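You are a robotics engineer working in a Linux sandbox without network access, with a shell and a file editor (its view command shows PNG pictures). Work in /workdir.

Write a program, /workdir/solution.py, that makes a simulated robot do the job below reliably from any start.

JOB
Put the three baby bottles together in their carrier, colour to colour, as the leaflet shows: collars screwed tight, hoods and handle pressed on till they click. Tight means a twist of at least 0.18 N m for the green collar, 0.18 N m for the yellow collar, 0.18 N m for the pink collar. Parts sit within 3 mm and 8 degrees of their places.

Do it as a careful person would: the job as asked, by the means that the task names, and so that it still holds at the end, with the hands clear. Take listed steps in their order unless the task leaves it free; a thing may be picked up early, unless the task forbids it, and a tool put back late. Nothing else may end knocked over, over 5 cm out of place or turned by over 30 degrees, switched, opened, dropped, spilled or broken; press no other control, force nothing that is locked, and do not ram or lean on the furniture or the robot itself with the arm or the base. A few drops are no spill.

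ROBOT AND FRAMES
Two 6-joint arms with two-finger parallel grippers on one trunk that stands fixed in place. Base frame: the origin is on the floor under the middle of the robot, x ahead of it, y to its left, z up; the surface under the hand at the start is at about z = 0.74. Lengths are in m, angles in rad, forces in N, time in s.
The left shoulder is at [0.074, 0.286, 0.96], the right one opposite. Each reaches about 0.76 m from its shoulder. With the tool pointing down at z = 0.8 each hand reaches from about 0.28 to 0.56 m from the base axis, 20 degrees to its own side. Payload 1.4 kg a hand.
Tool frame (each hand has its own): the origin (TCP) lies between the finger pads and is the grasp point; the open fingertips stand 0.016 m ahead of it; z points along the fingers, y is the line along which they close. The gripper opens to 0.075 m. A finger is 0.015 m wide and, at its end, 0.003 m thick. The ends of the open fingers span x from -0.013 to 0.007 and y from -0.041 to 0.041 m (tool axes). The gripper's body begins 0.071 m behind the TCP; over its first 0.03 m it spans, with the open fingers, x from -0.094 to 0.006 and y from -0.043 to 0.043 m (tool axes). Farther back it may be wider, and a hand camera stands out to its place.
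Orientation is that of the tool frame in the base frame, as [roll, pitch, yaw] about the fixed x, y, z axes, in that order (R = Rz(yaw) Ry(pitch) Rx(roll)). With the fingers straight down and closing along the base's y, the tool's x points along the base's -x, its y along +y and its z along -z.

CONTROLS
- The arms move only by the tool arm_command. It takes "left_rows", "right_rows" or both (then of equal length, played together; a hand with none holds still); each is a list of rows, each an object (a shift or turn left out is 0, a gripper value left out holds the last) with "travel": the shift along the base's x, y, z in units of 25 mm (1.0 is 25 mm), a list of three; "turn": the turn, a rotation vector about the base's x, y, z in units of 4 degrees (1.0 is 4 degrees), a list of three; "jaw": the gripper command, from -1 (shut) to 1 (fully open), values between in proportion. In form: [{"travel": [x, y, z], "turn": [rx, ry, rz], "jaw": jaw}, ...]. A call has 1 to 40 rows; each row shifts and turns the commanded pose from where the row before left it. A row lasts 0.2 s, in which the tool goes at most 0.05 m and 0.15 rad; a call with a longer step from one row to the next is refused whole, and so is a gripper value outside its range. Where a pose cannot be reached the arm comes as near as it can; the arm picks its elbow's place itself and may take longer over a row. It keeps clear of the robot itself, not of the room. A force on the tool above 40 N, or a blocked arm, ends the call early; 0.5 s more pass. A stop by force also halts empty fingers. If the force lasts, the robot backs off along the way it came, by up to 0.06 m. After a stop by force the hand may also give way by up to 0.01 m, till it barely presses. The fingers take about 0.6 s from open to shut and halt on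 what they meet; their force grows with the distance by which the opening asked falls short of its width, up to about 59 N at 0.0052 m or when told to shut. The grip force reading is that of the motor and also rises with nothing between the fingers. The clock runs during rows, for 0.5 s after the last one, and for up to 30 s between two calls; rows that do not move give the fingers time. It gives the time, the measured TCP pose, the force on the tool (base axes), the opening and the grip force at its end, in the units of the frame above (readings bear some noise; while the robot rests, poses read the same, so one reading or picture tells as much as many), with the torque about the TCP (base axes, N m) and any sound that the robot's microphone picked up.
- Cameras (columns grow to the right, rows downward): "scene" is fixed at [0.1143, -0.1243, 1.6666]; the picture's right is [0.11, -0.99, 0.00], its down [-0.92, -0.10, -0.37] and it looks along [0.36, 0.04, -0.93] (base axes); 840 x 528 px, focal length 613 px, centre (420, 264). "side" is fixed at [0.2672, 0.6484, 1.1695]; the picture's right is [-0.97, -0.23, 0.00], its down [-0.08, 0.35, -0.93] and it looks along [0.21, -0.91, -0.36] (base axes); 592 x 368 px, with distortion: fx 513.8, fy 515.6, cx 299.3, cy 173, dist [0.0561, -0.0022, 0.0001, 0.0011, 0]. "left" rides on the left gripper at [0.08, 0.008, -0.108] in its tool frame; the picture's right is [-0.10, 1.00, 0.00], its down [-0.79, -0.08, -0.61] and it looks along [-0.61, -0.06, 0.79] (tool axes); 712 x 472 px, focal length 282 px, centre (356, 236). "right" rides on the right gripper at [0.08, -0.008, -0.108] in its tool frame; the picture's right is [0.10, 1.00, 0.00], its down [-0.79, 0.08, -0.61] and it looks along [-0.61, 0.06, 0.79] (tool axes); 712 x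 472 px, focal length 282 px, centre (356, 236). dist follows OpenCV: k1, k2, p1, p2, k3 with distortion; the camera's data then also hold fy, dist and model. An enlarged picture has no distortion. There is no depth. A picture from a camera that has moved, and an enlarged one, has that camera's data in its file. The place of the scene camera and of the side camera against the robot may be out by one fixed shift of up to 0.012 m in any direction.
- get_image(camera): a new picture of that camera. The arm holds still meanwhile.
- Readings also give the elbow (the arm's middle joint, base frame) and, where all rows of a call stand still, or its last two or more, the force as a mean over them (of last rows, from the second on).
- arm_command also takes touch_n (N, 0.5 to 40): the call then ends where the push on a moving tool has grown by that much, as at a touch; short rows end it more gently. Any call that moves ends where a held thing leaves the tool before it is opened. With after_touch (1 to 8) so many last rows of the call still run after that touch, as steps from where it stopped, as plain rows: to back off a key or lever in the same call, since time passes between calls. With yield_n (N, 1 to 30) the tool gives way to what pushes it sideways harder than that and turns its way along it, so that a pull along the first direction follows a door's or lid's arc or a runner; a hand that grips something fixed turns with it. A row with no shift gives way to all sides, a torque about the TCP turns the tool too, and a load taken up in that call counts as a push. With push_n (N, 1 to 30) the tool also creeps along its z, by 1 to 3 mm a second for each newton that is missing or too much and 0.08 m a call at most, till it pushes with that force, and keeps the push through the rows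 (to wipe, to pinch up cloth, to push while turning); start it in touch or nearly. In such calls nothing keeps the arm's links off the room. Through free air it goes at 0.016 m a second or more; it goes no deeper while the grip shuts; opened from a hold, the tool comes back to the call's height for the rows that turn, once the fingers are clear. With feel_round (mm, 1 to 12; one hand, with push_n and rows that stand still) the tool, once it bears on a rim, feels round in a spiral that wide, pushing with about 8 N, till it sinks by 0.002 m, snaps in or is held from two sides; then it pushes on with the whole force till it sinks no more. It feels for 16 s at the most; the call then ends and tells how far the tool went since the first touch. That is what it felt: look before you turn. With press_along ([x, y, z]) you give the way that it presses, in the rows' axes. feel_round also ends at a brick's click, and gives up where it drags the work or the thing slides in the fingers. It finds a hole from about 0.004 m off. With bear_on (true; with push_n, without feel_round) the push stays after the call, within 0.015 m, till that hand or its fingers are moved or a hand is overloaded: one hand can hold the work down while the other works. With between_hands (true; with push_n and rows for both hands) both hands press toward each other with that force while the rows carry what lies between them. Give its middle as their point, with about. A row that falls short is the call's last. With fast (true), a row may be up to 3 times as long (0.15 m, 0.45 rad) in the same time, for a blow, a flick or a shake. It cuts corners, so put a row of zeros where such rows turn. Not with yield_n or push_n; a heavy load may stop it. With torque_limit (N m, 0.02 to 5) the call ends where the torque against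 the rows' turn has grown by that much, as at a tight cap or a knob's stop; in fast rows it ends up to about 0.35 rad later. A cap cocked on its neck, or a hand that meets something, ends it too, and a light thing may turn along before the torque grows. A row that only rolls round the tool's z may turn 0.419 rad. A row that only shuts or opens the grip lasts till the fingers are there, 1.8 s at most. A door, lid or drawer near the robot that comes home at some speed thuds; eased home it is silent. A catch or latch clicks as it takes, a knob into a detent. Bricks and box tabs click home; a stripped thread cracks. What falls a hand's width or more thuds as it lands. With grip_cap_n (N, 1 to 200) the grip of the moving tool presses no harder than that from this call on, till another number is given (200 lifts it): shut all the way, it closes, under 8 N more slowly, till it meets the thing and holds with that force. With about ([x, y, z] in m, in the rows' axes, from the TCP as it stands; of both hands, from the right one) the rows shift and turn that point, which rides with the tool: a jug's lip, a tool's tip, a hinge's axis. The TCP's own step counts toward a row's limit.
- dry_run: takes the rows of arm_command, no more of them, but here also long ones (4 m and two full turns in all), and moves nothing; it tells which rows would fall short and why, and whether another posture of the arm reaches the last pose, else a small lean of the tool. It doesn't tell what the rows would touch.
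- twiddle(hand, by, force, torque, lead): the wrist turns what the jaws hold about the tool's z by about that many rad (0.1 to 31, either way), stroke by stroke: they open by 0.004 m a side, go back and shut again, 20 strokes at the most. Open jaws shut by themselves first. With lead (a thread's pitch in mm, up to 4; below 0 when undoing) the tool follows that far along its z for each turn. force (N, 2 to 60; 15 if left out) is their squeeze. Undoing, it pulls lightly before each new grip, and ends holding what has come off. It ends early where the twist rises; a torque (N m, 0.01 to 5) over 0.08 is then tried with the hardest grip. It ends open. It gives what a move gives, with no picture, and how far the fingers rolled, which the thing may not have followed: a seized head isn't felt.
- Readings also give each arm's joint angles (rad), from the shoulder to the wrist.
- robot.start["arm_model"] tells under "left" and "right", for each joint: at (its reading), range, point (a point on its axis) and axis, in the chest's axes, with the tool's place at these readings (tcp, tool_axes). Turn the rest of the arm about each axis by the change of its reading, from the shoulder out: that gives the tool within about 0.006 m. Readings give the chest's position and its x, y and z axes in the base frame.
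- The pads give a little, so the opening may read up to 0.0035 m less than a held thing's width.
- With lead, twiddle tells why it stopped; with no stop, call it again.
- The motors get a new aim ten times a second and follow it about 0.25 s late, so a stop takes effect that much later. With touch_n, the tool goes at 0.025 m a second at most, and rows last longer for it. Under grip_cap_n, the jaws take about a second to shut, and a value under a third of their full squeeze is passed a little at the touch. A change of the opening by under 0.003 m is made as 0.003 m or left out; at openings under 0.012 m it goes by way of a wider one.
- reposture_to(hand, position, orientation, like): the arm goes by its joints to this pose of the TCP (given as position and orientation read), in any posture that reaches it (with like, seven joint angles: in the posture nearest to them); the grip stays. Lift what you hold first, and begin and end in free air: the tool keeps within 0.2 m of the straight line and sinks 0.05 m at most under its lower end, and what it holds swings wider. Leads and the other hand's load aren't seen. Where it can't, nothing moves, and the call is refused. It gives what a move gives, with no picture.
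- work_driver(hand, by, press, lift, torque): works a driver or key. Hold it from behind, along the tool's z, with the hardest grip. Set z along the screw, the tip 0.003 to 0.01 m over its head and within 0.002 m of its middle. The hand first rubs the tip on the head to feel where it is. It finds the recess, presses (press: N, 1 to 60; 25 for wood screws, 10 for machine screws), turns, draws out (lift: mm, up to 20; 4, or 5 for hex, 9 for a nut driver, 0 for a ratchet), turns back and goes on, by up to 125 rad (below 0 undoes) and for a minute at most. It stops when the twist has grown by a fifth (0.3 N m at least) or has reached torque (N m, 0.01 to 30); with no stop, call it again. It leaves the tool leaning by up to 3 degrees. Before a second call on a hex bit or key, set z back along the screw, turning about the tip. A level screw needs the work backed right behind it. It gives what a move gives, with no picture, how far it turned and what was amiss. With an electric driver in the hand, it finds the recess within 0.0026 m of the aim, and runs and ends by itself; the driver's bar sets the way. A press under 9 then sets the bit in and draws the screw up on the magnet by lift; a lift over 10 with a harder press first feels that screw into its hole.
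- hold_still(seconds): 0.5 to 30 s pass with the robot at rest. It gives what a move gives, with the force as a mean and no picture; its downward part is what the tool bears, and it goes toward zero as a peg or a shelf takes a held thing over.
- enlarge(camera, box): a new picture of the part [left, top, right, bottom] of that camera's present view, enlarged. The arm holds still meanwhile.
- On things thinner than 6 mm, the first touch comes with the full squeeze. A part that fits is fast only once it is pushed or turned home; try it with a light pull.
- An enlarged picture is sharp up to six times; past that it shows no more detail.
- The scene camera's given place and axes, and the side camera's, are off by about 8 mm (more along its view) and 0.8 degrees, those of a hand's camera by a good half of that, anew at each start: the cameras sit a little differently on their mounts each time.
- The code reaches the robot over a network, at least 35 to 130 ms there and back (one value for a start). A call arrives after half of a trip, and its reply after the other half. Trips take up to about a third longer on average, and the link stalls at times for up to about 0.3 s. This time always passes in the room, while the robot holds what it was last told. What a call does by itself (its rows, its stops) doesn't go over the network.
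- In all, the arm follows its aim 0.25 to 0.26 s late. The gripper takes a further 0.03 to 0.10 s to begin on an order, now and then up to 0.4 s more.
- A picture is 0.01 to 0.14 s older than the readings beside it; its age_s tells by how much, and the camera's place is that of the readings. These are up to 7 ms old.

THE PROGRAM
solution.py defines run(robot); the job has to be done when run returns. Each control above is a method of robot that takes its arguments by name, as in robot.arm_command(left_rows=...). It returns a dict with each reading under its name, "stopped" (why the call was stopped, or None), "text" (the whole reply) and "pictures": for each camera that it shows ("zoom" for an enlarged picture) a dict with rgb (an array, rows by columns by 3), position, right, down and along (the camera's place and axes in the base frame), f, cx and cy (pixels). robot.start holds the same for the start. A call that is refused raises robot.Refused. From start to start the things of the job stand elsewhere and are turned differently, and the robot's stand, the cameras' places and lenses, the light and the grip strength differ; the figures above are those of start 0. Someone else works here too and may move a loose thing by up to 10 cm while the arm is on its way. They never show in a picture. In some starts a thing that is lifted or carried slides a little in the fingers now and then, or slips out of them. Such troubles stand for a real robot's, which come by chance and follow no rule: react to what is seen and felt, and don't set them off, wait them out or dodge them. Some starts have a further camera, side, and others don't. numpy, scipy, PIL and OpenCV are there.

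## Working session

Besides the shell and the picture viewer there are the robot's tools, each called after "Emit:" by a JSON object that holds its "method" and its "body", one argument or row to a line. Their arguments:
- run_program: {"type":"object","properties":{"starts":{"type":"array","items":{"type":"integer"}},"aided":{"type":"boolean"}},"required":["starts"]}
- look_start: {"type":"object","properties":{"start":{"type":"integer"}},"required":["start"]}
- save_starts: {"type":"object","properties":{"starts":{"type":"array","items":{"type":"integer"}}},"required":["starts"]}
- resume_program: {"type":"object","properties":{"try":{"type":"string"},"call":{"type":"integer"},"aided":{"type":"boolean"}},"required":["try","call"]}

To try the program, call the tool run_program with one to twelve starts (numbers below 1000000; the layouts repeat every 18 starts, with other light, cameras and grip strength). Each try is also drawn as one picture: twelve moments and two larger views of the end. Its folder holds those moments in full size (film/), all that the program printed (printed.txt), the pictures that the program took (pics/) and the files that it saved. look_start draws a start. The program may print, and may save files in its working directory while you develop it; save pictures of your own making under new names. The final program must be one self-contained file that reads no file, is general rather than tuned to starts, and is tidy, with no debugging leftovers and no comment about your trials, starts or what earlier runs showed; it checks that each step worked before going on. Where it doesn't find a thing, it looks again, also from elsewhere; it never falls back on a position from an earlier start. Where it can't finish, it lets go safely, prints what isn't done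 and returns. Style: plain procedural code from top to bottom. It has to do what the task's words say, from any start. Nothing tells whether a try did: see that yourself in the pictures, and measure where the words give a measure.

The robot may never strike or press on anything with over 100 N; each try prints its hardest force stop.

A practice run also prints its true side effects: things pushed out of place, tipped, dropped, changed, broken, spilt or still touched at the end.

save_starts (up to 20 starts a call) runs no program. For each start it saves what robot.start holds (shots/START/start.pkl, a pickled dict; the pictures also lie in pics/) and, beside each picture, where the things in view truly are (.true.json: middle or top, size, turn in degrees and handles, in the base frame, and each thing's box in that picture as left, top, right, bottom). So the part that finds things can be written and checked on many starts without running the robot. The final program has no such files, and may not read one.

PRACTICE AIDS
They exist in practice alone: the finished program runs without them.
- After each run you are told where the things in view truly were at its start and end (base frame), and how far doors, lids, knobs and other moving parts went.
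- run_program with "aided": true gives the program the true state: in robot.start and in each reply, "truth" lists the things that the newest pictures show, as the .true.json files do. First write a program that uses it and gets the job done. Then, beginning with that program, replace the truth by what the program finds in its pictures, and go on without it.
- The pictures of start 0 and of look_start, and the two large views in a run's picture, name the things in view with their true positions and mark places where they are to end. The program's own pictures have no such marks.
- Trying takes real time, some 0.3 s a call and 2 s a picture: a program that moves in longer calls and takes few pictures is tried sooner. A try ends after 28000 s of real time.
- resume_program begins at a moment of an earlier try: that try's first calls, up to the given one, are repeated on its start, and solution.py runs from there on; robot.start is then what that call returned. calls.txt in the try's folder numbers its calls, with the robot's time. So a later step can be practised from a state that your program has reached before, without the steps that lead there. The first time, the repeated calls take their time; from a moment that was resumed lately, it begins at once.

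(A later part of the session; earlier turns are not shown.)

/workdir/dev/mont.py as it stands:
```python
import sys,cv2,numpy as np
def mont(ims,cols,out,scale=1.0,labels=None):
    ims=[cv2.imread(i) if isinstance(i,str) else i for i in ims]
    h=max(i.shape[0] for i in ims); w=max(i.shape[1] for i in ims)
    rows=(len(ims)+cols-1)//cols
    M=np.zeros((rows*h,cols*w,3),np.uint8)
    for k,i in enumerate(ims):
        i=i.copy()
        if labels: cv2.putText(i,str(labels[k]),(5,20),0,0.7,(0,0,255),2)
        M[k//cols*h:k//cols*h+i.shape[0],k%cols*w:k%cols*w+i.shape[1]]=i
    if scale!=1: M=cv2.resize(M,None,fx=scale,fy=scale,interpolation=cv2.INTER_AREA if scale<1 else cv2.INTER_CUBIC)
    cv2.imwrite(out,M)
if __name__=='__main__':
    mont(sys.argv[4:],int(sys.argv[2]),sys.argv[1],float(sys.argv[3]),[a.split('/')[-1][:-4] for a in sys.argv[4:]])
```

```bash
cd /workdir; cat src/g_plan.py
```

```text
from f_find import *
# ---------------------------------------------------------------- choosing routes

def swing(hand, A, B):
    """Poses from A to B with every joint turning evenly."""
    a, b = posture(hand, np.array([A, B]))['angles']
    return tool_at(hand, np.linspace(a, b, int((abs(b - a) * [1, 1, 1, 0.6, 0.6, 0.4]).max() / 0.04) + 2))


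def reach_slack(hand, poses):
    """How far true tool poses are from the arm's limits."""
    middle = poses[len(poses) // 2]
    return posture(hand, poses @ inverse(middle) @ reading_for(hand, middle))['slack']


def way_cost(room, poses, body, least):
    """The length of a way, with a surcharge where it is tight."""
    gap, exposed = survey_poses(room, poses, body)
    if gap.min() < least:
        return np.inf
    steps = np.linalg.norm(np.diff(spread(poses, np.array([[0, 0, 0], [0, 0, -0.2], [0.1, 0, -0.1]])), axis=0), axis=2).max(1)
    return steps @ (1 + 25 * ramp(gap, 0.045, 0) ** 2 + 30 * exposed)[1:]


def ways_up(room, T, body):
    """Straight ways from a pose into more open space, as (cost, poses)."""
    hand = room['hand']
    least = min(survey_poses(room, T[None], body)[0][0] - 0.003, 0.01)
    slack = min(reach_slack(hand, T[None])[0], 0.002)
    ways = [(0.0, T[None])]
    for rise, back in itertools.product((0, 0.03, 0.06, 0.1, 0.14, 0.18, 0.24), (0, 0.02, 0.07, 0.14)):
        top = pose(rise * UP - back * level(heading(hand, T[:3, 3]))) @ T
        poses = between(T, top, np.linspace(0, 1, int(np.hypot(rise, back) / 0.016) + 2))
        if rise + back and reach_slack(hand, poses).min() > slack - 0.001:
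            ways.append((way_cost(room, poses, body, least), poses))
    return [way for way in ways if np.isfinite(way[0])]


def paced(room, poses, body):
    """Thins out the poses of a way, one for each row, so that the hand goes faster the more room it has."""
    pace = np.clip(0.9 * survey_poses(room, poses, body)[0][1:], 0.012, 0.043)
    rows = np.cumsum(np.maximum(np.linalg.norm(np.diff(poses[:, :3, 3], axis=0), axis=1) / pace,
                                np.linalg.norm(rotvec(poses[1:, :3, :3] @ poses[:-1, :3, :3].transpose(0, 2, 1)), axis=1) / pace / 3))
    if not len(rows):
        return poses
    marks = np.interp(np.linspace(0, rows[-1], int(rows[-1]) + 2)[1:], np.r_[0, rows], np.arange(len(poses)))
    return np.array([between(poses[int(mark)], poses[int(np.ceil(mark))], [mark % 1])[0] for mark in marks])


def route(hand, goal, body):
    """Poses that take a hand to the goal clear of everything, or None."""
    room, start = room_for(hand), tool_pose(hand)
    least = min(survey_poses(room, np.array([start, goal]), body)[0].min() - 0.003, 0.01)
    if survey_poses(room, goal[None], body)[0][0] < 0.001:
        return None
    perch = hand_at(hand, (heading(hand, start[:3, 3]) + heading(hand, goal[:3, 3])) / 2, 0.42, 1.15, 55 * DEG)
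    choices = []
    for (up_cost, up), (down_cost, down) in itertools.product(ways_up(room, start, body), ways_up(room, goal, body)):
        for stops in ([up[-1], down[-1]], [up[-1], perch, down[-1]]):
            length = np.linalg.norm(np.diff(np.array(stops)[:, :3, 3], axis=0), axis=1).sum()
            choices.append((up_cost + down_cost, length, up, stops, down))
    best_cost, best = np.inf, None
    for number, (cost, length, up, stops, down) in enumerate(sorted(choices, key=lambda choice: choice[0] + choice[1])):
        if cost + length > best_cost - 0.1 or (number > 60 and best is not None):
            break
        across = np.concatenate([swing(hand, A, B) for A, B in zip(stops, stops[1:])])
        if survey_poses(room, across[::5], body)[0].min() > least:
            cost += way_cost(room, across, body, least)
            if cost < best_cost:
                best_cost, best = cost, (up, across, down[::-1])
    job['route'] = (number, best_cost)  # DEV
    return best and np.concatenate([paced(room, leg, body) for leg in best if len(leg) > 1])


def hand_at(hand, angle, distance, height, tilt):
    """A tool pose in line with the arm."""
    return pose(arm_base(hand) * [1, 1, 0] + distance * level(angle) + height * UP, leaning(angle, tilt))


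def rest_pose(hand):
    return hand_at(hand, 42 * DEG * SIDE[hand], 0.25, 1.02, 10 * DEG)


# ---------------------------------------------------------------- choosing grips

TILTS = np.arange(15, 73, 3) * DEG
TURNS = np.arange(-70, 71, 10) * DEG
FINGERTIP = np.array([6.5, 0, 16.5]) * MM   # the lowest corner of a leaning finger


def make_grips(rows):
    """From the fingertips' height above the part's foot in mm, the squeeze in N and the opening that is read in mm."""
    return {kind: {'tip': tip * MM, 'force': force, 'width': width * MM, 'open': min(2 * SHAPES[kind]['radius'] + 0.018, 0.075),
                   'along': 0.0, 'tilts': TILTS} for kind, (tip, force, width) in rows.items()}


GRIPS = make_grips({'bottle': (62, 20, 46), 'vent': (6, 12, 33), 'teat': (6.5, 5, 20), 'collar': (2.5, 25, 43.7),
                    'hood': (3, 15, 42), 'handle': (160, 35, 28.5)})
# these reach farther and into tighter places, but only do for moving a part on the table
HIGH_GRIPS = make_grips({'bottle': (78, 20, 46), 'vent': (13.8, 12, 15.5), 'teat': (24, 5, 8), 'collar': (11, 25, 39),
                         'hood': (28, 10, 36), 'handle': (120, 35, 13)})
LYING_GRIP_AT = {'bottle': 58 * MM, 'vent': 9 * MM, 'teat': 8 * MM, 'collar': 6 * MM, 'hood': 12 * MM, 'handle': 125 * MM}


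def upright(part):
    return part_pose(part)[2, 2] > 0.85


def lying(part):
    return abs(part_pose(part)[2, 2]) <= 0.85


def heights(part):
    return apply(part_pose(part), part_points(part))[:, 2]


def grips_for(part):
    kind = part['kind']
    if upright(part):
        return [GRIPS[kind], HIGH_GRIPS[kind]]
    along = LYING_GRIP_AT[kind]
    middle = apply(part_pose(part), along * UP)[2]
    width = HIGH_GRIPS[kind]['width'] if kind == 'handle' else GRIPS[kind]['width']
    return [dict(GRIPS[kind], along=along, tip=max(heights(part).min() + 0.004 - middle, -0.013), width=width, tilts=np.arange(-36, 55, 6) * DEG)]


def grip_point(part, grip):
    return apply(part_pose(part), grip['along'] * UP)


def headroom(part, grip):
    """How far the fingers must rise from a grip to be clear above the part."""
    return heights(part).max() - grip_point(part, grip)[2] - grip['tip'] + 0.012


def grasp_pose(point, grip, yaw, tilt):
    """The tool pose that takes a part with its grip point here."""
    R = leaning(yaw, tilt)
    depth, rise = max(-2.5, 6 - 11.5 * np.cos(tilt)) * MM, max(0, -11.5 * np.sin(tilt)) * MM
    return pose(point + (grip['tip'] + rise) * UP + depth * level(yaw) - R @ FINGERTIP, R)


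def turns_for(hand, part):
    """The turns from the arm's heading at which the fingers can close on a part."""
    if not lying(part):
        return TURNS
    T = part_pose(part)
    return (np.arctan2(T[1, 2], T[0, 2]) - heading(hand, T[:3, 3]) + [0, np.pi]) % (2 * np.pi) - np.pi


def pose_costs(room, poses, body, lift):
    """How awkward each tool pose is; it must be clear of everything and within reach, also when raised by lift."""
    slack, high = (reach_slack(room['hand'], raised(poses, height)) for height in (0, lift))
    slack = np.minimum(slack, reach_slack(room['hand'], raised(poses, min(lift, 0.05))))
    costs, fit = np.full(len(poses), np.inf), slack > 0.002
    if fit.any():
        gap, exposed = survey_poses(room, poses[fit], body)
        costs[fit] = np.where(gap > 0.003, 0.012 / abs(gap) + 0.008 / slack[fit] + 20 * exposed + 3 * (high[fit] < 0.004), np.inf)
    return costs


def grasp_costs(room, point, grip, lift, turns=TURNS):
    """The cost of gripping at a place for each tilt (rows) and each turn from the arm's heading (columns)."""
    poses = np.array([grasp_pose(point, grip, heading(room['hand'], point) + turn, tilt) for tilt in grip['tilts'] for turn in turns])
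    costs = pose_costs(room, poses, hand_points(grip['open']), lift).reshape(-1, len(turns))
    return costs + 2 * (grip['tilts'][:, None] - 30 * DEG) ** 2 + 0.5 * turns ** 2


def taking_costs(part, grip, leave_out=(), later=False):
    return {hand: grasp_costs(room_for(hand, [part, *leave_out], True, later), grip_point(part, grip), grip, headroom(part, grip) + 0.013,
                              turns_for(hand, part)) for hand in HANDS}


def can_take(part, leave_out=(), later=False):
    return any(np.isfinite(costs).any() for grip in grips_for(part) for costs in taking_costs(part, grip, leave_out, later).values())


def seat_point(seat):
    return apply(part_pose(seat['base']), seat['at'])


def placing_costs(seat, grip):
    leave_out = [seat['base']] if seat['base']['kind'] != 'carrier' else []
    return {hand: grasp_costs(room_for(hand, leave_out, True), seat_point(seat), grip, seat['lift']) for hand in HANDS}


def best_carry(taking, placing):
    """The cheapest hand and tilt for both ends of a carry, with the turn for each."""
    options = [{'cost': taking[hand][i].min() + placing[hand][i].min(), 'hand': hand, 'tilt': tilt,
                'turn': TURNS[taking[hand][i].argmin()], 'seat turn': TURNS[placing[hand][i].argmin()]}
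               for hand in HANDS for i, tilt in enumerate(TILTS)]
    return min(options, key=lambda option: option['cost'])


def longest_stroke(collar, bottle):
    """The hand, tilt and two turns between which a collar on its bottle can be twisted farthest."""
    options = []
    for hand, costs in taking_costs(collar, GRIPS['collar'], [bottle]).items():
        for i, first, last in itertools.product(range(len(TILTS)), range(len(TURNS)), range(len(TURNS))):
            if 0 < first - last <= 9:
                options.append({'cost': costs[i, last:first + 1].max() - 3 * (TURNS[first] - TURNS[last]), 'hand': hand,
                                'tilt': TILTS[i], 'turn': TURNS[first], 'span': TURNS[first] - TURNS[last]})
    return min(options, key=lambda option: option['cost'])


def upright_tilt(local):
    """The tool's tilt at which a part that it holds at this local pose stands upright."""
    return np.arctan2(-local[0, 2], -local[2, 2])


def hold_pose(local, foot, yaw):
    """The tool pose that stands a part, held at this local pose, upright with its foot here."""
    R = leaning(yaw, upright_tilt(local))
    R = turn_onto(R @ local[:3, 2], UP) @ R
    return pose(foot - R @ local[:3, 3], R)


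def free_spots(part, avoid):
    """Free places on the table, away from a point, from which both hands can take a part later on, as (cost, place)."""
    rooms, grip = [room_for(hand, [part], True, True) for hand in HANDS], GRIPS[part['kind']]
    grid = np.array(list(itertools.product(np.arange(0.26, 0.6, 0.02), np.arange(-0.3, 0.31, 0.02), [TABLE])))
    gap = gap_to_parts(rooms[0], grid + 0.005 * UP)
    inside = -(grid[:, :2] @ job['patch'][:, :2].T + job['patch'][:, 2]).max(1)
    rank = np.linalg.norm(grid[:, :2] - [0.38, 0], axis=1) - 10 * gap
    free = (gap > SHAPES[part['kind']]['radius'] + 0.012) & (inside > 0.02) & (np.linalg.norm((grid - avoid)[:, :2], axis=1) > 0.1)
    spots = []
    for spot in grid[free][np.argsort(rank[free])]:
        if len(spots) < 16 and all(np.linalg.norm(spot - other) > 0.035 for _, other in spots):
            spots.append((sum(np.minimum(grasp_costs(room, spot, grip, 0.05).min(1), 8).mean() for room in rooms), spot))
    return spots


def best_set_down(hand, part, local, spots):
    """Where and how to set a held part down, as upright as the hand can hold it: (cost, tool pose, place)."""
    points, ideal, shape = apply(local, part_points(part)), upright_tilt(local), SHAPES[part['kind']]
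    limits = np.array([(-90, 90), (-42, 66), (-36, 57), (-30, 51), (-24, 45), (-15, 36)]) * DEG
    options = []
    for (cost, spot), turn, lean in itertools.product(spots, TURNS[1::2], np.unique(np.clip(ideal, *limits.T)) - ideal):
        yaw = heading(hand, spot) + turn
        T = turn_about(spot, lean * np.cross(level(yaw), UP)) @ hold_pose(local, spot, yaw)
        T = raised(T, TABLE - min(apply(T, points)[:, 2].min(), apply(T, FINGER)[:, 2].min() - 0.001))
        options.append((cost + 0.5 * turn ** 2 + 8 * abs(lean) * shape['height'] / shape['radius'], T, spot))
    if not options:
        return np.inf, None, None
    body = np.r_[hand_points(GRIPS[part['kind']]['open']), points[::3]]
    costs = pose_costs(room_for(hand, [part], True), np.array([T for _, T, _ in options]), body, 0.04) + [cost for cost, _, _ in options]
    return (costs.min(),) + options[costs.argmin()][1:]


def best_shift(part, spots):
    """The cheapest way to take a part and stand it on one of the spots."""
    options = [{'cost': np.inf}]
    for grip in grips_for(part):
        for hand, costs in taking_costs(part, grip).items():
            point, turns = grip_point(part, grip), turns_for(hand, part)
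            for i, j in np.argwhere(np.isfinite(costs)):
                if lying(part) or j == costs[i].argmin():
                    local = inverse(grasp_pose(point, grip, heading(hand, point) + turns[j], grip['tilts'][i])) @ part_pose(part)
                    options.append({'cost': costs[i, j] + best_set_down(hand, part, local, spots)[0] + 2 * (grip is HIGH_GRIPS[part['kind']]),
                                    'hand': hand, 'grip': grip, 'tilt': grip['tilts'][i], 'turn': turns[j]})
    return min(options, key=lambda option: option['cost'])


def best_lookout(hand, parts, middle):
    """A pose from which an idle hand's camera sees the parts well, and from the side of the working hand's."""
    poses = []
    for turn, tilt, distance in itertools.product(np.arange(-45, 46, 15) * DEG, (3 * DEG, 18 * DEG, 33 * DEG), (0.13, 0.19, 0.27)):
        R = leaning(heading(hand, middle) + turn, tilt)
        poses.append(pose(middle - distance * R @ job['mount'][hand]['T'][:3, 2], R))
    poses = np.array(poses)
    poses = poses[reach_slack(hand, poses) > 0.01]
    frames, mount = all_frames(), job['mount'][hand]
    pieces, ahead = solids(frames), unit((middle - camera_frame(OTHER[hand])[0][:3, 3]) * [1, 1, 0])
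    options = []
    for T, gap, exposed in zip(poses, *survey_poses(room_for(hand), poses, hand_points(0.075))):
        if gap > 0.02:
            view = dict(mount, T=T @ mount['T'], rgb=np.zeros(tuple(mount['size'][::-1]) + (0,)))
            ray = middle - view['T'][:3, 3]
            counts = [sum(len(edge['points']) for _, edge in visible_edges(view, part, dict(frames, **{hand: (T, frames[hand][1])}), pieces))
                      for part in parts]
            aside = np.linalg.norm(np.cross(unit(ray), ahead))
            options.append((np.log(np.add(counts, 2)).mean() + aside + 10 * gap - 20 * exposed, T))
    return [T for _, T in sorted(options, key=lambda option: -option[0])[:3]]


# For each kind of part, in mm: how far above its seat it first meets its base, passes over it, and should be able to go;
# the gap at which it is lined up, how much of the joint a close look takes in, and how far it may sit beside its place
SEATS = {'bottle': (20, 20, 60, 4, 65, 4), 'handle': (18, 18, 180, 3, 80, 2.5), 'vent': (11, 11, 50, 2.4, 45, 1.5),
         'teat': (4, 4, 45, 2.4, 45, 0.9), 'collar': (9.1, 42, 70, 2.4, 50, 1.6), 'hood': (7.5, 38, 70, 2.4, 55, 2)}


def make_seat(kind, base, colour=None):
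    """Where a part of this kind belongs on its base."""
    at = ON_BOTTLE[kind] * UP if kind in ON_BOTTLE else RING_AT.get(colour, PEG_AT)
    return dict(zip(('meets', 'clears', 'lift', 'gap', 'sight', 'play'), np.array(SEATS[kind]) * MM), base=base, at=at)
```

```bash
cd /workdir; cat src/h_hands.py
```

```text
from g_plan import *
# ---------------------------------------------------------------- taking, carrying and letting go

def travel(hand, goal, width=None):
    """Takes a hand to the goal by a clear route. True if it got there."""
    way = route(hand, goal, body_of(hand, max(width or 0, opening(hand))))
    dev('travel' if way is not None else 'NO ROUTE', hand, goal[:3, 3], job.get('route'), None if way is None else len(way))  # DEV
    return way is not None and not move(hand, way, 0.045, jaw=None if width is None else jaw_for(width))


def lift(hand, height):
    return move(hand, [raised(tool_pose(hand), height)], 0.01)


def rest(hand):
    """Takes a hand out of the way."""
    for _ in range(3):
        if np.linalg.norm((tool_pose(hand) - rest_pose(hand))[:3, 3]) < 0.04 or travel(hand, rest_pose(hand), 0.075):
            return
        lift(hand, 0.04)
    raise RuntimeError(f'the {hand} hand finds no way back')


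def watch(hand, parts, middle):
    """Brings an idle hand's camera to bear on the parts."""
    return any(travel(hand, T, 0.075) for T in best_lookout(hand, parts, middle))


def holds(hand, grip):
    return opening(hand) > 0.6 * grip['width'] and job['reply'][hand + '_gripper_force'] > 1


def in_hand(part):
    return inverse(tool_pose(part['holder'])) @ part_pose(part)


def sight_of(part):
    """How much a picture must take in to show a part with some room round it."""
    return 0.025 + 0.6 * SHAPES[part['kind']]['height']


def forget(part):
    """The part isn't where it was thought to be, and has to be found again."""
    dev('FORGET', part['name'], part_pose(part)[:3, 3])  # DEV
    pass_to(part, None)
    part['loose'] = True
    job['parts'].remove(part)


def reach_round(part, grip, carry):
    """Brings the open fingers round a part. False if that has to be planned anew."""
    hand, above = carry['hand'], headroom(part, grip)

    def goal(height):
        point, turns = grip_point(part, grip), turns_for(hand, part)
        return raised(grasp_pose(point, grip, heading(hand, point) + turns[abs(turns - carry['turn']).argmin()], carry['tilt']), height)

    rest(OTHER[hand])
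    if not travel(hand, goal(above + 0.013), grip['open']):
        job['balked'].append((part['name'], hand))
        return False
    if review(look(hand)):
        return False
    if not shows(part) and not look_at([part], [hand], middle_of(part), sight_of(part)):
        watch(OTHER[hand], [part], middle_of(part))
        if not look_at([part], [OTHER[hand]], middle_of(part), sight_of(part)):
            part['guesses'] = [part_pose(part)]
            forget(part)
            return False
    stopped = move(hand, [goal(above), goal(0.006)], 0.01)
    if stopped or not look_at([part], [hand], grip_point(part, grip) + grip['tip'] * UP, 0.06):
        dev('NOT ROUND', part['name'], stopped, part['fit'])  # DEV
        job['balked'].append((part['name'], hand))
        lift(hand, above)
        return False
    settle(hand, goal(0), 0.0015, 3)
    dev('at', part['name'], hand, 'tilt %.0f turn %.0f' % (carry['tilt'] / DEG, carry['turn'] / DEG), 'miss', (goal(0) - tool_pose(hand))[:3, 3] * 1e3, '%.2f' % part['fit'])  # DEV
    return True


def see_held(part, cameras):
    """Finds how a part sits in the fingers, however it may have slid. False if it isn't there."""
    for slide in (0.001, 0.004, 0.01):
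        loosen(part, [slide] * 3 + [20 * slide] * 2 + [0])
        if look_at([part], cameras, middle_of(part), sight_of(part)):
            return True
    return False


def lift_clear(part):
    """Lifts a held part straight up till it is clear of what it stood on or in."""
    room, points = room_for(part['holder']), apply(part_pose(part), part_points(part))
    clear = (height for height in np.arange(0.03, 0.08, 0.01) if gap_to_parts(room, points + height * UP).min() > 0.008)
    return lift(part['holder'], next(clear, 0.03))


def take(part, grip, carry):
    """Picks a part up. True if it is then in the fingers."""
    hand = carry['hand']
    if not reach_round(part, grip, carry):
        return False
    start, part['guesses'] = tool_pose(hand), [part_pose(part)]
    set_jaws(hand, 0, grip_cap_n=grip['force'])
    loosen(part, [0.0015, 0.0015, 0.0003, 0.02, 0.02, 0])
    pass_to(part, hand)
    if holds(hand, grip) and not lift_clear(part) and holds(hand, grip) and see_held(part, [hand]):
        dev('held', in_hand(part)[:3, 3] * 1e3, part_pose(part)[:2, 2] / DEG, opening(hand), '%.2f' % part['fit'])  # DEV
        return True
    dev('NOT HELD', part['name'], opening(hand), job['reply'][hand + '_gripper_force'], part['fit'])  # DEV
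    if holds(hand, grip):
        move(hand, [raised(start, 0.002)], 0.006)
    let_go(part, grip)
    lift(hand, 0.04)
    forget(part)
    return False


def let_go(part, grip):
    hand = part['holder']
    pass_to(part, None)
    set_jaws(hand, min(max(opening(hand), grip['width']) + 0.014, grip['open']))


def set_down(part, grip, spots):
    """Stands a held part on a free spot of the table, to be found again there or wherever it has slipped to."""
    hand = part['holder']
    while spots and holds(hand, grip):
        cost, goal, spot = best_set_down(hand, part, in_hand(part), spots)
        dev('set down', cost, spot)  # DEV
        spots = [other for other in spots if other[1] is not spot] if np.isfinite(cost) else []
        if np.isfinite(cost) and travel(hand, raised(goal, 0.03)) and holds(hand, grip):
            see_held(part, [hand])
            creep(hand, raised(best_set_down(hand, part, in_hand(part), [(0, spot)])[1], 0.001))
            part['guesses'] = [pose(spot)]
            break
    else:
        if holds(hand, grip):
            move(hand, [raised(tool_pose(hand), TABLE - heights(part).min())], 0.005, touch_n=8)
    let_go(part, grip)
    lift(hand, np.clip(heights(part).max() - tool_pose(hand)[2, 3] + 0.04, 0.04, 0.1))
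    forget(part)


def off_seat(part, seat):
    """How far a part is beside its seat, how far above it, and how much it leans."""
    T = part_pose(part)
    miss = T[:3, 3] - seat_point(seat)
    return np.linalg.norm(miss[:2]), miss[2], np.arccos(min(T[2, 2], 1))


def look_at_seat(part, seat, reach):
    """Looks at a part and its base from two sides."""
    middle = part_pose(part)[:3, 3] + 0.005 * UP
    return look_at([part, seat['base']], HANDS, middle, reach)


def bring_over(part, grip, seat, yaw):
    """Carries a held part to just over its seat, and has the other hand watch. False if that doesn't work out."""
    hand = part['holder']
    for _ in range(3):
        arrived = travel(hand, hold_pose(in_hand(part), seat_point(seat) + (seat['clears'] + 0.018) * UP, yaw))
        if not holds(hand, grip):
            dev('LOST', part['name'], part_pose(part)[:3, 3])  # DEV
            return False
        if arrived:
            watch(OTHER[hand], [part, seat['base']], seat_point(seat) + seat['meets'] * UP)
            loosen(seat['base'], [0.001, 0.001, 0, 0, 0, 0.01 * (seat['base']['kind'] == 'carrier')])
            loosen(part, [0.001] * 3 + [0.02, 0.02, 0])
            if look_at_seat(part, seat, 0.09):
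                return True
        dev('NOT OVER', arrived, part['fit'], seat['base']['fit'])  # DEV
        if not see_held(part, [hand]):
            return False
        if any(review(look(camera)) for camera in HANDS) or not arrived:
            rest(OTHER[hand])
    return False


def line_up(part, grip, seat, yaw, tolerance):
    """Brings a held part right over its seat, all but touching. True when it is there."""
    hand = part['holder']
    aside, above, _ = off_seat(part, seat)
    if aside > 0.003:
        settle(hand, hold_pose(in_hand(part), seat_point(seat) + above * UP, yaw), 0.003, 2)
    for attempt in range(8):
        home_in(hand, hold_pose(in_hand(part), seat_point(seat) + (seat['meets'] + seat['gap']) * UP, yaw), in_hand(part)[:3, 3])
        if not holds(hand, grip):
            dev('LOST', part['name'], part_pose(part)[:3, 3])  # DEV
            return False
        loosen(part, [0.0002] * 3 + [0.004, 0.004, 0])
        loosen(seat['base'], [0.0003, 0.0003, 0, 0, 0, 0])
        dev('  pre', (part_pose(part)[:3, 3] - seat_point(seat) - seat['meets'] * UP) * 1e3, quiet=True)  # DEV
        seen = look_at_seat(part, seat, seat['sight'])
        aside, above, lean = off_seat(part, seat)
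        dev('  off', (part_pose(part)[:3, 3] - seat_point(seat) - seat['meets'] * UP) * 1e3, '%.1f' % (lean / DEG), seen, '%.2f %.2f' % (part['fit'], seat['base']['fit']))  # DEV
        if seen and aside < tolerance * (1 + attempt / 8) and above - seat['meets'] < seat['gap'] + 0.002 and lean < 3 * DEG:
            return True
        if not seen and not see_held(part, HANDS):
            return False
    return False


def sits(part, seat):
    """Looks whether a part that was let go sits properly on its seat."""
    part['guesses'] = [pose(seat_point(seat) + height * UP) for height in (0, seat['meets'])]
    for doubt in (1, 3):
        put_at(part, pose(seat_point(seat)), doubt * np.array([0.0015, 0.0015, 0.003, 0.05, 0.05, 0]))
        if look_at_seat(part, seat, seat['sight']):
            aside, above, lean = off_seat(part, seat)
            good = aside < seat['play'] and abs(above) < 0.0028 and lean < 5 * DEG
            dev('sits' if good else 'ASKEW', part['name'], '%.1f %.1f %.1f' % (aside * 1e3, above * 1e3, lean / DEG), '%.2f' % part['fit'], truth=part)  # DEV
            return good
    forget(part)
    return False


def drop_on(part, grip, seat, yaw):
    """Lets a light part fall the last bit onto its seat. True if it then sits there."""
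    if not line_up(part, grip, seat, yaw, 0.00055):
        return False
    let_go(part, grip)
    return sits(part, seat)


def lower_into(part, grip, seat, yaw, height):
    """Lowers a held part into or onto its seat, to this height above it. True if it got there."""
    hand = part['holder']
    for _ in range(4):
        if not line_up(part, grip, seat, yaw, 0.0009):
            return False
        move(hand, [hold_pose(in_hand(part), seat_point(seat) + height * UP, yaw)], 0.004)
        loosen(part, [0.001] * 3 + [0.02, 0.02, 0])
        loosen(seat['base'], [0.001, 0.001, 0, 0, 0, 0.01])
        look_at_seat(part, seat, seat['sight'])
        above = off_seat(part, seat)[1]
        dev('lowered', '%.1f' % (above * 1e3), job['reply'][hand + '_ft_force'])  # DEV
        if above < height + 0.005 and holds(hand, grip):
            return True
        lift(hand, seat['meets'] + seat['gap'] - above + 0.004)
    return False
```

```bash
cd /workdir; cat src/i_steps.py
```

```text
from h_hands import *
# ---------------------------------------------------------------- finding the kit

# heading outwards in degrees, and distance from the arm's base
OVERVIEWS = ((-12, 0.3), (-45, 0.36), (10, 0.3), (-25, 0.48), (-65, 0.3))


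def overview_pose(hand, outwards, distance):
    return hand_at(hand, outwards * DEG * SIDE[hand], distance, 1.0, 12 * DEG)


def see_fingers(hand):
    """Learns from the fingers' outline how the hand's camera sits."""
    observe(close_up(hand, tool_pose(hand)[:3, 3], 0.06), [add_part('fingers', 'black', np.eye(4), np.zeros(6), hand)])


def survey():
    """Finds the kit, and ties both arms' estimates to it."""
    for hand in HANDS:
        rest(hand)
    find(sharp_picture('scene'), missing(), 0.7)
    for hand in HANDS:
        for outwards, distance in OVERVIEWS[:2]:
            travel(hand, overview_pose(hand, outwards, distance), 0.075)
            see_fingers(hand)
            view = look(hand)
            review(view)
            find(view, missing(), 0.7)
        rest(hand)
    search(False)
    mark_patch()


def look_closely(part, fallen):
    """Checks from near by that a part which was just found is one, and which way up it is."""
    middle = middle_of(part)
    for hand in sorted(HANDS, key=lambda hand: np.linalg.norm(middle - arm_base(hand))):
        rest(OTHER[hand])
        if watch(hand, [part], middle):
            look(hand)
            view = close_up(hand, middle_of(part), 0.02 + sight_of(part))
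            job['parts'].remove(part)
            if not any(try_place(view, part, T, guess=True) for T in part['guesses']):
                find(view, [part], fallen=fallen, area=middle[:2] + np.array([[-0.05], [0.05]]))
            dev('closely', part['name'], part in job['parts'], part_pose(part)[:3, 3], part_pose(part)[:3, 2], view=view, truth=part)  # DEV
            if part not in job['parts']:
                job['mistaken'].append((part['name'], middle))
            return


def search(fallen):
    """Looks for whatever is missing, from one place after another."""
    for camera, place in 2 * ([('scene', None)] + [(hand, place) for place in OVERVIEWS for hand in HANDS]):
        wanted = missing()
        if not wanted:
            break
        for hand in HANDS:
            if hand != camera:
                rest(hand)
        if place is None or travel(camera, overview_pose(camera, *place), 0.075):
            view = sharp_picture(camera)
            observe(view, job['parts'])
            review(view)
            for part in wanted:
                any(try_place(view, part, T, guess=True) for T in part['guesses'])
            find(view, missing(), fallen=fallen)
            dev('searched', camera, [part['name'] for part in missing()], view=view)  # DEV
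            for part in wanted:
                if part in job['parts'] and part['kind'] != 'carrier':
                    look_closely(part, fallen)
    job['mistaken'] = []
    if missing():
        raise RuntimeError('not found: ' + ', '.join(part['name'] for part in missing()))


# ---------------------------------------------------------------- the joints

HOOD_TOP = 45 * MM
PITCH = 3 * MM
COLLAR_HOME = 101.5 * MM
ROLL_LIMIT = 1.75


def join(part, bottle, foot):
    """From now on the part is a piece of the bottle."""
    bottle['pieces'].append(part['pieces'][0][:2] + (foot,))
    job['parts'].remove(part)
    job['kit'].remove(part)


def split(bottle):
    """Takes the bottle's topmost piece to be a part of its own again."""
    kind, colour, foot = bottle['pieces'].pop()
    part = add_part(kind, colour, part_pose(bottle) @ pose(foot), [0.0015, 0.0015, 0.0007, 0.01, 0.01, 0])
    job['parts'].append(part)
    job['kit'].append(part)
    return part


def on_bottle(part, bottle):
    return apply(inverse(part_pose(bottle)), part_pose(part)[:3, 3])


def stand_in_ring(bottle, grip, seat, yaw):
    if lower_into(bottle, grip, seat, yaw, 0.001):
        let_go(bottle, grip)
        loosen(seat['base'], [0.001, 0.001, 0, 0, 0, 0.01])
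        if sits(bottle, seat):
            stands_at(bottle, TABLE + PLATE)
            bottle['loose'] = False


def lay_on(part, grip, seat, yaw):
    if drop_on(part, grip, seat, yaw):
        join(part, seat['base'], seat['at'])


def lay_collar_on(collar, grip, seat, yaw):
    """A collar only goes over a teat that lies well centred; one that doesn't is left to be laid on anew."""
    bottle = seat['base']
    teat = split(bottle)
    seen = look_at([teat, bottle], HANDS, middle_of(teat), 0.045)
    off = on_bottle(teat, bottle) * [1, 1, 0] * seen
    dev('teat off', off * 1e3, seen)  # DEV
    if np.linalg.norm(off) < 0.0013:
        join(teat, bottle, off + ON_BOTTLE['teat'] * UP)
        if drop_on(collar, grip, dict(seat, at=seat['at'] + off / 2), yaw):
            bottle['pieces'][-1] = bottle['pieces'][-1][:2] + (ON_BOTTLE['teat'] * UP,)
            join(collar, bottle, seat['at'])


def press_till_click(hand, point, clicks):
    """Presses down through a point, harder and harder, till there have been more than so many clicks."""
    T = tool_pose(hand)
    for force in (5, 10, 15, 20, 25, 30):
        if job['clicks'] > clicks or move(hand, [T], push=pressing(point, force)):
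            break
        dev('  press', force, job['reply'][hand + '_ft_force'], (tool_pose(hand) - T)[:3, 3] * 1e3, quiet=True)  # DEV
    move(hand, [tool_pose(hand)])
    return job['clicks'] > clicks


def press_hood_on(hood, grip, seat, yaw):
    """Lays a hood on its collar and presses it home with the shut fingertips."""
    hand, bottle, clicks = hood['holder'], seat['base'], job['clicks']
    R = leaning(yaw, min(upright_tilt(in_hand(hood)), 60 * DEG))

    def goal(height):
        return pose(part_pose(hood)[:3, 3] + (HOOD_TOP + height) * UP - R @ FINGERTIP, R)

    if not drop_on(hood, grip, seat, yaw):
        return
    lift(hand, HOOD_TOP + 0.012)
    move(hand, [goal(0.015)], jaw=-1, grip_cap_n=15)
    for _ in range(3):
        look_at([hood], HANDS, goal(0)[:3, 3], 0.06)
        creep(hand, goal(0.002))
        move(hand, [goal(-0.001)], 0.002)
        clicked = press_till_click(hand, apply(tool_pose(hand), FINGERTIP), clicks)
        move(hand, [goal(0.02)], 0.01)
        loosen(bottle, [0.001, 0.001, 0, 0, 0, 0])
        if not sits(hood, seat):
            return
        if clicked:
            join(hood, bottle, seat['at'])
            return
    raise RuntimeError(f"the {hood['name']} doesn't click")


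def press_handle_on(handle, grip, seat, yaw):
    hand, clicks = handle['holder'], job['clicks']
    if lower_into(handle, grip, seat, yaw, 0.004):
        set_jaws(hand, 0, grip_cap_n=200)
        if press_till_click(hand, seat_point(seat), clicks):
            let_go(handle, grip)
            loosen(seat['base'], [0.001, 0.001, 0, 0, 0, 0.01])
            handle['loose'] = not sits(handle, seat)


def twist_on(bottle):
    """Starts a collar on its thread by strokes about the upright, bearing down so that the bottle stays. True if it took."""
    collar, grip = split(bottle), GRIPS['collar']
    stroke = longest_stroke(collar, bottle)
    if not np.isfinite(stroke['cost']):
        raise RuntimeError(f"no room to turn the {collar['name']}")
    hand, yaw = stroke['hand'], heading(stroke['hand'], part_pose(collar)[:3, 3]) + stroke['turn']
    angles = -np.arange(5 * DEG, stroke['span'] + DEG, 5 * DEG)
    dev('strokes', stroke)  # DEV
    started = False
    if reach_round(collar, grip, stroke):
        for turned in np.arange(stroke['span'], 720 * DEG, stroke['span']):
            set_jaws(hand, 0, grip_cap_n=30)
            T, foot = tool_pose(hand), part_pose(collar)[:3, 3]
            if abs(opening(hand) - grip['width']) < 0.003:
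                move(hand, [T] + [raised(turn_about(foot, angle * UP) @ T, angle * PITCH / (2 * np.pi)) for angle in angles],
                     push=pressing(foot, 12))
                move(hand, [tool_pose(hand)])
            set_jaws(hand, grip['open'])
            loosen(collar, [0.001, 0.001, 0.0007, 0.01, 0.01, 0])
            loosen(bottle, [0.001, 0.001, 0, 0, 0, 0])
            loosen(the('carrier'), [0.0005, 0.0005, 0, 0, 0, 0.005])
            look_at([collar, bottle], [hand], foot, 0.06)
            dev('stroke', on_bottle(collar, bottle) * 1e3, '%.2f' % collar['fit'], truth=collar)  # DEV
            started = turned > 230 * DEG and on_bottle(collar, bottle)[2] < ON_BOTTLE['collar'] - 0.0013
            if started:
                break
            foot = part_pose(collar)[:3, 3]
            move(hand, [grasp_pose(foot + 0.002 * UP, grip, yaw + angle, stroke['tilt']) for angle in np.r_[angles[::-2], 0]])
            look(hand, foot, 0.06)
            settle(hand, grasp_pose(part_pose(collar)[:3, 3], grip, yaw, stroke['tilt']), 0.0015, 3)
        lift(hand, 0.06)
    if collar in job['parts']:
        join(collar, bottle, on_bottle(collar, bottle)[2] * UP)
    return started


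def station(bottle):
    """A tool pose that holds the bottle out level, well over the table, its foot towards the other hand."""
    hand, local = bottle['holder'], inverse(in_hand(bottle))
    options = []
    for x, y, z, bearing, slope in itertools.product((0.32, 0.38), (0.0, -0.06), (1.1, 1.16, 1.22), (60, 75), (0, 12, 24)):
        axis = np.cos(slope * DEG) * level(bearing * DEG * SIDE[hand]) + np.sin(slope * DEG) * UP
        feet = np.array([pose([x, y * SIDE[hand], z], turn_onto(UP, axis) @ rot(UP * roll)) for roll in np.arange(0, 360, 15) * DEG])
        own = posture(hand, feet @ local)['slack']
        other = min(posture(OTHER[hand], feet @ pose(UP * depth))['slack'].max() for depth in (0.012, -0.08))
        options.append((min(own.max(), other) - 0.1 * z, feet[own.argmax()] @ local))
    return max(options, key=lambda option: option[0])[1]


def roll(hand, angle, step, **options):
    aim, count = job['aim'][hand], int(np.ceil(abs(angle) / step))
    return command(hand, [aim @ pose(np.zeros(3), rot(UP * angle * (i + 1) / count)) for i in range(count)], **options)


def wrist_roll(hand, T=None):
    return posture(hand, read_pose(hand) if T is None else T)['angles'][5]


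def twist_felt(hand, axis):
    return np.array(job['reply'][hand + '_moment']) @ axis


def turn_bottle(hand, turner, axis, step):
    """One stroke of the turning hand. True if the collar came up tight in it."""
    idle = twist_felt(hand, axis)
    set_jaws(turner, 0, grip_cap_n=45)
    dev('grip', opening(turner), '%.2f %.2f' % (idle, twist_felt(hand, axis)), job['reply'][hand + '_ft_force'], job['reply'][turner + '_ft_force'])  # DEV
    while opening(turner) > 0.04 and wrist_roll(turner) < ROLL_LIMIT - 0.2:
        stopped = roll(turner, ROLL_LIMIT - wrist_roll(turner), step, torque_limit=0.2)
        dev('rolled', '%.2f' % wrist_roll(turner), '%.2f %.2f' % (twist_felt(hand, axis) - idle, -twist_felt(turner, axis)), stopped)  # DEV
        if not stopped:
            break
        for _ in range(16):
            roll(turner, 0.025, 0.025)
            held, turning = twist_felt(hand, axis) - idle, -twist_felt(turner, axis)
            dev('  twist %.2f %.2f lag %.3f' % (held, turning, trail(turner)[5]))  # DEV
            if (held > 0.28 and turning > 0.5) or turning > 0.75:
                roll(turner, -0.15, 0.05)
                return held > 0.2
    return False


def screw_tight(bottle, grip):
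    """One hand holds the collar while the other turns the bottle by its foot till both feel the twist."""
    hand, turner = bottle['holder'], OTHER[bottle['holder']]
    rest(turner)
    if not travel(hand, station(bottle)) or not holds(hand, grip) or not see_held(bottle, [hand]):
        return False
    spin = min((pose(np.zeros(3), rot(UP * angle)) for angle in np.arange(0, 360, 5) * DEG),
               key=lambda spin: abs(wrist_roll(turner, part_pose(bottle) @ spin)))

    def goal(back, turn=-ROLL_LIMIT):
        T = part_pose(bottle) @ pose((0.012 - back) * UP) @ spin
        return T @ pose(np.zeros(3), rot(UP * (turn - wrist_roll(turner, T))))

    tight, to_go = False, (bottle['pieces'][-1][2][2] - COLLAR_HOME) / PITCH * 2 * np.pi
    if travel(turner, goal(0.09), 0.075):
        look_at([bottle], HANDS, middle_of(bottle), 0.1)
        move(turner, [goal(0.04)], 0.01)
        for stroke in range(1, 7):
            if not holds(hand, grip) or not see_held(bottle, [hand]):
                break
            settle(turner, goal(0), 0.002, 3)
            look(turner, part_pose(bottle)[:3, 3], 0.06)
            settle(turner, goal(0), 0.0015, 3)
            tight = turn_bottle(hand, turner, part_pose(bottle)[:3, 2], 0.12 if 2 * ROLL_LIMIT * stroke < to_go - 2 else 0.05)
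            set_jaws(turner, 0.075)
            if tight:
                break
            roll(turner, -ROLL_LIMIT - wrist_roll(turner), 0.13)
        move(turner, [goal(0.09, wrist_roll(turner))], 0.015)
    rest(turner)
    return tight


# ---------------------------------------------------------------- the job

JOINTS = {'bottle': stand_in_ring, 'vent': lay_on, 'teat': lay_on, 'collar': lay_collar_on, 'hood': press_hood_on, 'handle': press_handle_on}


def has(bottle, kind):
    return any(piece[0] == kind for piece in bottle['pieces'])


def open_seats(kind):
    """The seats that still wait for a part of this kind, by colour."""
    if kind == 'handle':
        return {'white': make_seat(kind, the('carrier'))} if the(kind)['loose'] else {}
    bottles = {colour: the('bottle', colour) for colour in COLOURS}
    if kind == 'bottle':
        return {colour: make_seat(kind, the('carrier'), colour) for colour, bottle in bottles.items() if bottle['loose']}
    return {colour: make_seat(kind, bottle) for colour, bottle in bottles.items() if not has(bottle, kind)}


def loose_parts():
    return [part for part in job['parts'] if part['loose'] and part['kind'] != 'carrier']


def shunning(part, costs):
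    """The costs of taking a part, raised for a hand that has already failed to get round it."""
    return {hand: costs[hand] + 3 * job['balked'].count((part['name'], hand)) for hand in HANDS}


def deliver(part, grip, seat, turn):
    """Makes the joint of a held part; where that fails, the part is left on its seat or on the table for another try."""
    hand = part['holder']
    yaw = heading(hand, seat_point(seat)) + turn
    if bring_over(part, grip, seat, yaw):
        dev(checkpoint='over')  # DEV
        JOINTS[part['kind']](part, grip, seat, yaw)
    if part['holder']:
        lift_clear(part)
        rest(OTHER[hand])
        set_down(part, grip, free_spots(part, seat_point(seat)))
    elif opening(hand) > 0.02:
        lift(hand, max(headroom(part, grip), seat['clears']) + 0.013)


def tighten(bottle):
    """Starts a collar on its thread, then takes the bottle out by it, screws it tight and puts the bottle back."""
    if not twist_on(bottle):
        return
    dev(checkpoint='twisted')  # DEV
    kind, colour, foot = bottle['pieces'][-1]
    grip = dict(GRIPS['collar'], tip=foot[2] + GRIPS['collar']['tip'], force=200)
    costs = shunning(bottle, taking_costs(bottle, grip))
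    carry = best_carry(costs, costs)
    if take(bottle, grip, carry):
        bottle['loose'] = True
        if screw_tight(bottle, grip):
            job['tight'].add(colour)
            bottle['pieces'][-1] = (kind, colour, COLLAR_HOME * UP)
        dev('tight' if colour in job['tight'] else 'NOT TIGHT', truth=bottle)  # DEV
        if holds(carry['hand'], grip):
            see_held(bottle, [carry['hand']])
        deliver(bottle, grip, make_seat('bottle', the('carrier'), colour), carry['turn'])


def shift(part, avoid):
    """Stands a part upright on a better spot of the table. False if there is no way to."""
    spots = free_spots(part, avoid)
    carry = best_shift(part, spots)
    dev('SHIFT', part['name'], part_pose(part)[:3, 3], part_pose(part)[:3, 2], {k: v for k, v in carry.items() if k != 'grip'}, carry.get('grip', {}).get('tip'), checkpoint='shift')  # DEV
    if np.isfinite(carry['cost']) and take(part, carry['grip'], carry):
        set_down(part, carry['grip'], spots)
    return np.isfinite(carry['cost'])


def make_way(part):
    """Moves a part that can't be carried straight to its seat, or else what stands in the way of taking it."""
    place = middle_of(part)
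    if shift(part, place if upright(part) else np.zeros(3)):
        return
    near = [other for other in loose_parts() if other is not part and np.linalg.norm(middle_of(other) - place) < 0.22]
    near.sort(key=lambda other: np.linalg.norm(middle_of(other) - place) - can_take(part, [other]))
    if not can_take(part, near) or not any(shift(other, place) for other in near):
        raise RuntimeError(f"the {part['name']} is out of reach")


def fit_one(kind, seats):
    """Fits the easiest part of a kind."""
    parts, grip = [part for part in loose_parts() if part['kind'] == kind], GRIPS[kind]
    for part in parts:
        if not upright(part):
            return make_way(part)
    if kind == 'bottle':
        for part in loose_parts():
            if part['kind'] != 'bottle' and upright(part) and not can_take(part, loose_parts(), True) and can_take(part, loose_parts()):
                return make_way(part)
    taking = [shunning(part, taking_costs(part, grip)) for part in parts]
    placing = {colour: placing_costs(seat, grip) for colour, seat in seats.items()}
    pairings = [[(best_carry(costs, placing[colour]), part, seats[colour]) for part, costs, colour in zip(parts, taking, order)]
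                for order in itertools.permutations(seats)
                if all(part['colour'] == colour or part['colour'] not in COLOURS for part, colour in zip(parts, order))]
    pairing = min(pairings, key=lambda pairs: sum(min(pair[0]['cost'], 20) for pair in pairs))
    carry, part, seat = min(pairing, key=lambda pair: pair[0]['cost'])
    dev('== next', part['name'], part_pose(part)[:2, 3], carry['hand'], '%.1f' % carry['cost'], checkpoint=kind)  # DEV
    if carry['cost'] > 12:
        return make_way(part)
    if take(part, grip, carry):
        deliver(part, grip, seat, carry['seat turn'])


def advance():
    """Does the next thing that the leaflet asks for. False when nothing is left."""
    search(True)
    slack = [the('bottle', colour) for colour in COLOURS if has(the('bottle', colour), 'collar') and colour not in job['tight']]
    for kind in JOINTS:
        if kind == 'collar' and slack:
            tighten(slack[0])
            return True
        if open_seats(kind):
            fit_one(kind, open_seats(kind))
            return True
    return False


def leave_off():
    """Puts down what a hand still holds and takes both hands clear."""
    for part in [part for part in job['parts'] if part['holder']]:
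        set_down(part, GRIPS[part['kind']], free_spots(part, np.zeros(3)))
    for hand in HANDS:
        rest(hand)


def attempt(step):
    try:
        step()
    except (RuntimeError, job['robot'].Refused) as trouble:
        import traceback; dev('TROUBLE', traceback.format_exc()[-600:])  # DEV
        print('Stopped:', trouble)


def assemble():
    survey()
    for _ in range(60):
        if not advance():
            return


def run(robot):
    start_job(robot)
    list_kit()
    attempt(assemble)
    attempt(leave_off)
    undone = [f'{colour} {kind}' for kind in JOINTS for colour in open_seats(kind)]
    undone += [f'tightening the {colour} collar' for colour in COLOURS if colour not in job['tight']]
    print('Not done: ' + ', '.join(undone) if undone else 'All three bottles are put together in the carrier.')
```

```bash
cd /workdir; cat dev/hooks.py; cat lg.sh m.sh
```

```text
from tools import *
import tools,traceback,os
KEEP=True
class Counting:
    def __init__(s,r,n=0): s.r=r; s.n=n; s.start=r.start; s.Refused=r.Refused; s.truth=None; s.spent={}
    def __getattr__(s,k):
        def f(**a):
            s.n+=1; t=time.time(); r=getattr(s.r,k)(**a); c=s.spent.setdefault(k,[0,0]); c[0]+=1; c[1]+=time.time()-t
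            if r.get('truth'): s.truth=r['truth']
            return r
        return f
def fmt(a):
    if isinstance(a,np.ndarray): return np.array2string(a,precision=3 if abs(a).max()<1.3 and a.size==3 or a.size==2 and abs(a).max()<.8 else 1,suppress_small=True)
    if isinstance(a,float): return ('%.4f' if abs(a)<.08 else '%.2f')%a
    if isinstance(a,dict): return ' '.join(f'{k}={fmt(v)}' for k,v in a.items())
    return str(a)
def install(robot,n=0,pictures=True):
    R=Counting(robot,n); log=open('log.txt','w'); T0=time.time()
    def hook(*a,view=None,quiet=False,truth=None,checkpoint=None,keep=False):
        s=' '.join(fmt(x) for x in a)
        if view is not None:
            if pictures or not quiet: draw(view,f'c{R.n} '+s[:60])
            s+=f" [v{job.get('n')} {view['camera']} "+' '.join(f"{p['kind'][:2]}{p['fit']:.2f}/{p['seen']}" for p in job['parts'] if p['seen'] and (view['f']>400 and view['camera']!='scene' or p['fit']<.5))+']'
        if keep and KEEP: tools.keep(view,'%03d'%job['n'])
        if truth is not None and R.truth:
            tp=[t for t in truth_parts(R.truth) if t[0]==truth['kind'] and t[1]==truth['colour']]
            if tp:
                t=min(tp,key=lambda t:np.linalg.norm(t[2][:3,3]-part_pose(truth)[:3,3]))[3]; s+=f" TRUE {t['centre'][:2]} z{t['foot_top_z'][0]} y{t['yaw']} t{t['tilt']}"
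        if checkpoint:
            d={k:v for k,v in job.items() if k not in('robot','dev','reply')}; d['last']={k:v for k,v in job['reply'].items() if k not in('pictures','truth')}
            pickle.dump(d,open(f'c{R.n}.pkl','wb')); s+=f' <{checkpoint} c{R.n}>'
        print(f"{time.time()-T0:.0f}s c{R.n} t{job['reply']['t']:.0f}",s,file=log,flush=True)
        if a and isinstance(a[0],str) and a[0].split()[0].isupper() and a[0]!='REPLY': print(f'c{R.n}',s[:200])
    job['dev']=hook
    return R,log,T0
def restore(R,path):
    d=pickle.load(open(path,'rb')); job.update(d); job.update(robot=R,reply=d['last'])
def guarded(f,robot,path=None,pictures=True):
    R,log,T0=install(robot,int(os.path.basename(path)[1:-4]) if path else 0,pictures)
    if path: restore(R,path)
    try: f(R)
    except Exception: s=traceback.format_exc(); print(s[-500:]); print(s,file=log)
    print('real %.0fs'%(time.time()-T0),'calls',R.n,{k:(c[0],round(c[1])) for k,c in R.spent.items()},'cpu %.0f'%time.process_time()); log.close()
#!/bin/bash
# lg.sh run [from-call] [to-call] : log without picture lines
f=$(ls -d runs/$1* | head -1)/log.txt
awk -v a=${2:-0} -v b=${3:-99999} '{c=substr($2,2)+0; if(c>=a&&c<=b)print}' $f | grep -v -E "${SKIP:-^[0-9]+s c[0-9]+ t[0-9]+ +(\[v|tried|travel)}" | sed 's/np.float64//g; s/  */ /g' | cut -c1-${W:-170}
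#!/bin/bash
# m.sh run cols scale n1 n2 ... : montage of debug pictures
r=$1; c=$2; s=$3; shift 3; f=""
for n in "$@"; do f="$f $(ls runs/$r/v$(printf %03d $n).jpg)"; done
python3 -c "
import sys; sys.path.insert(0,'dev')
from mont import mont
mont(sys.argv[1:],$c,'view/a.png',$s)" $f
```

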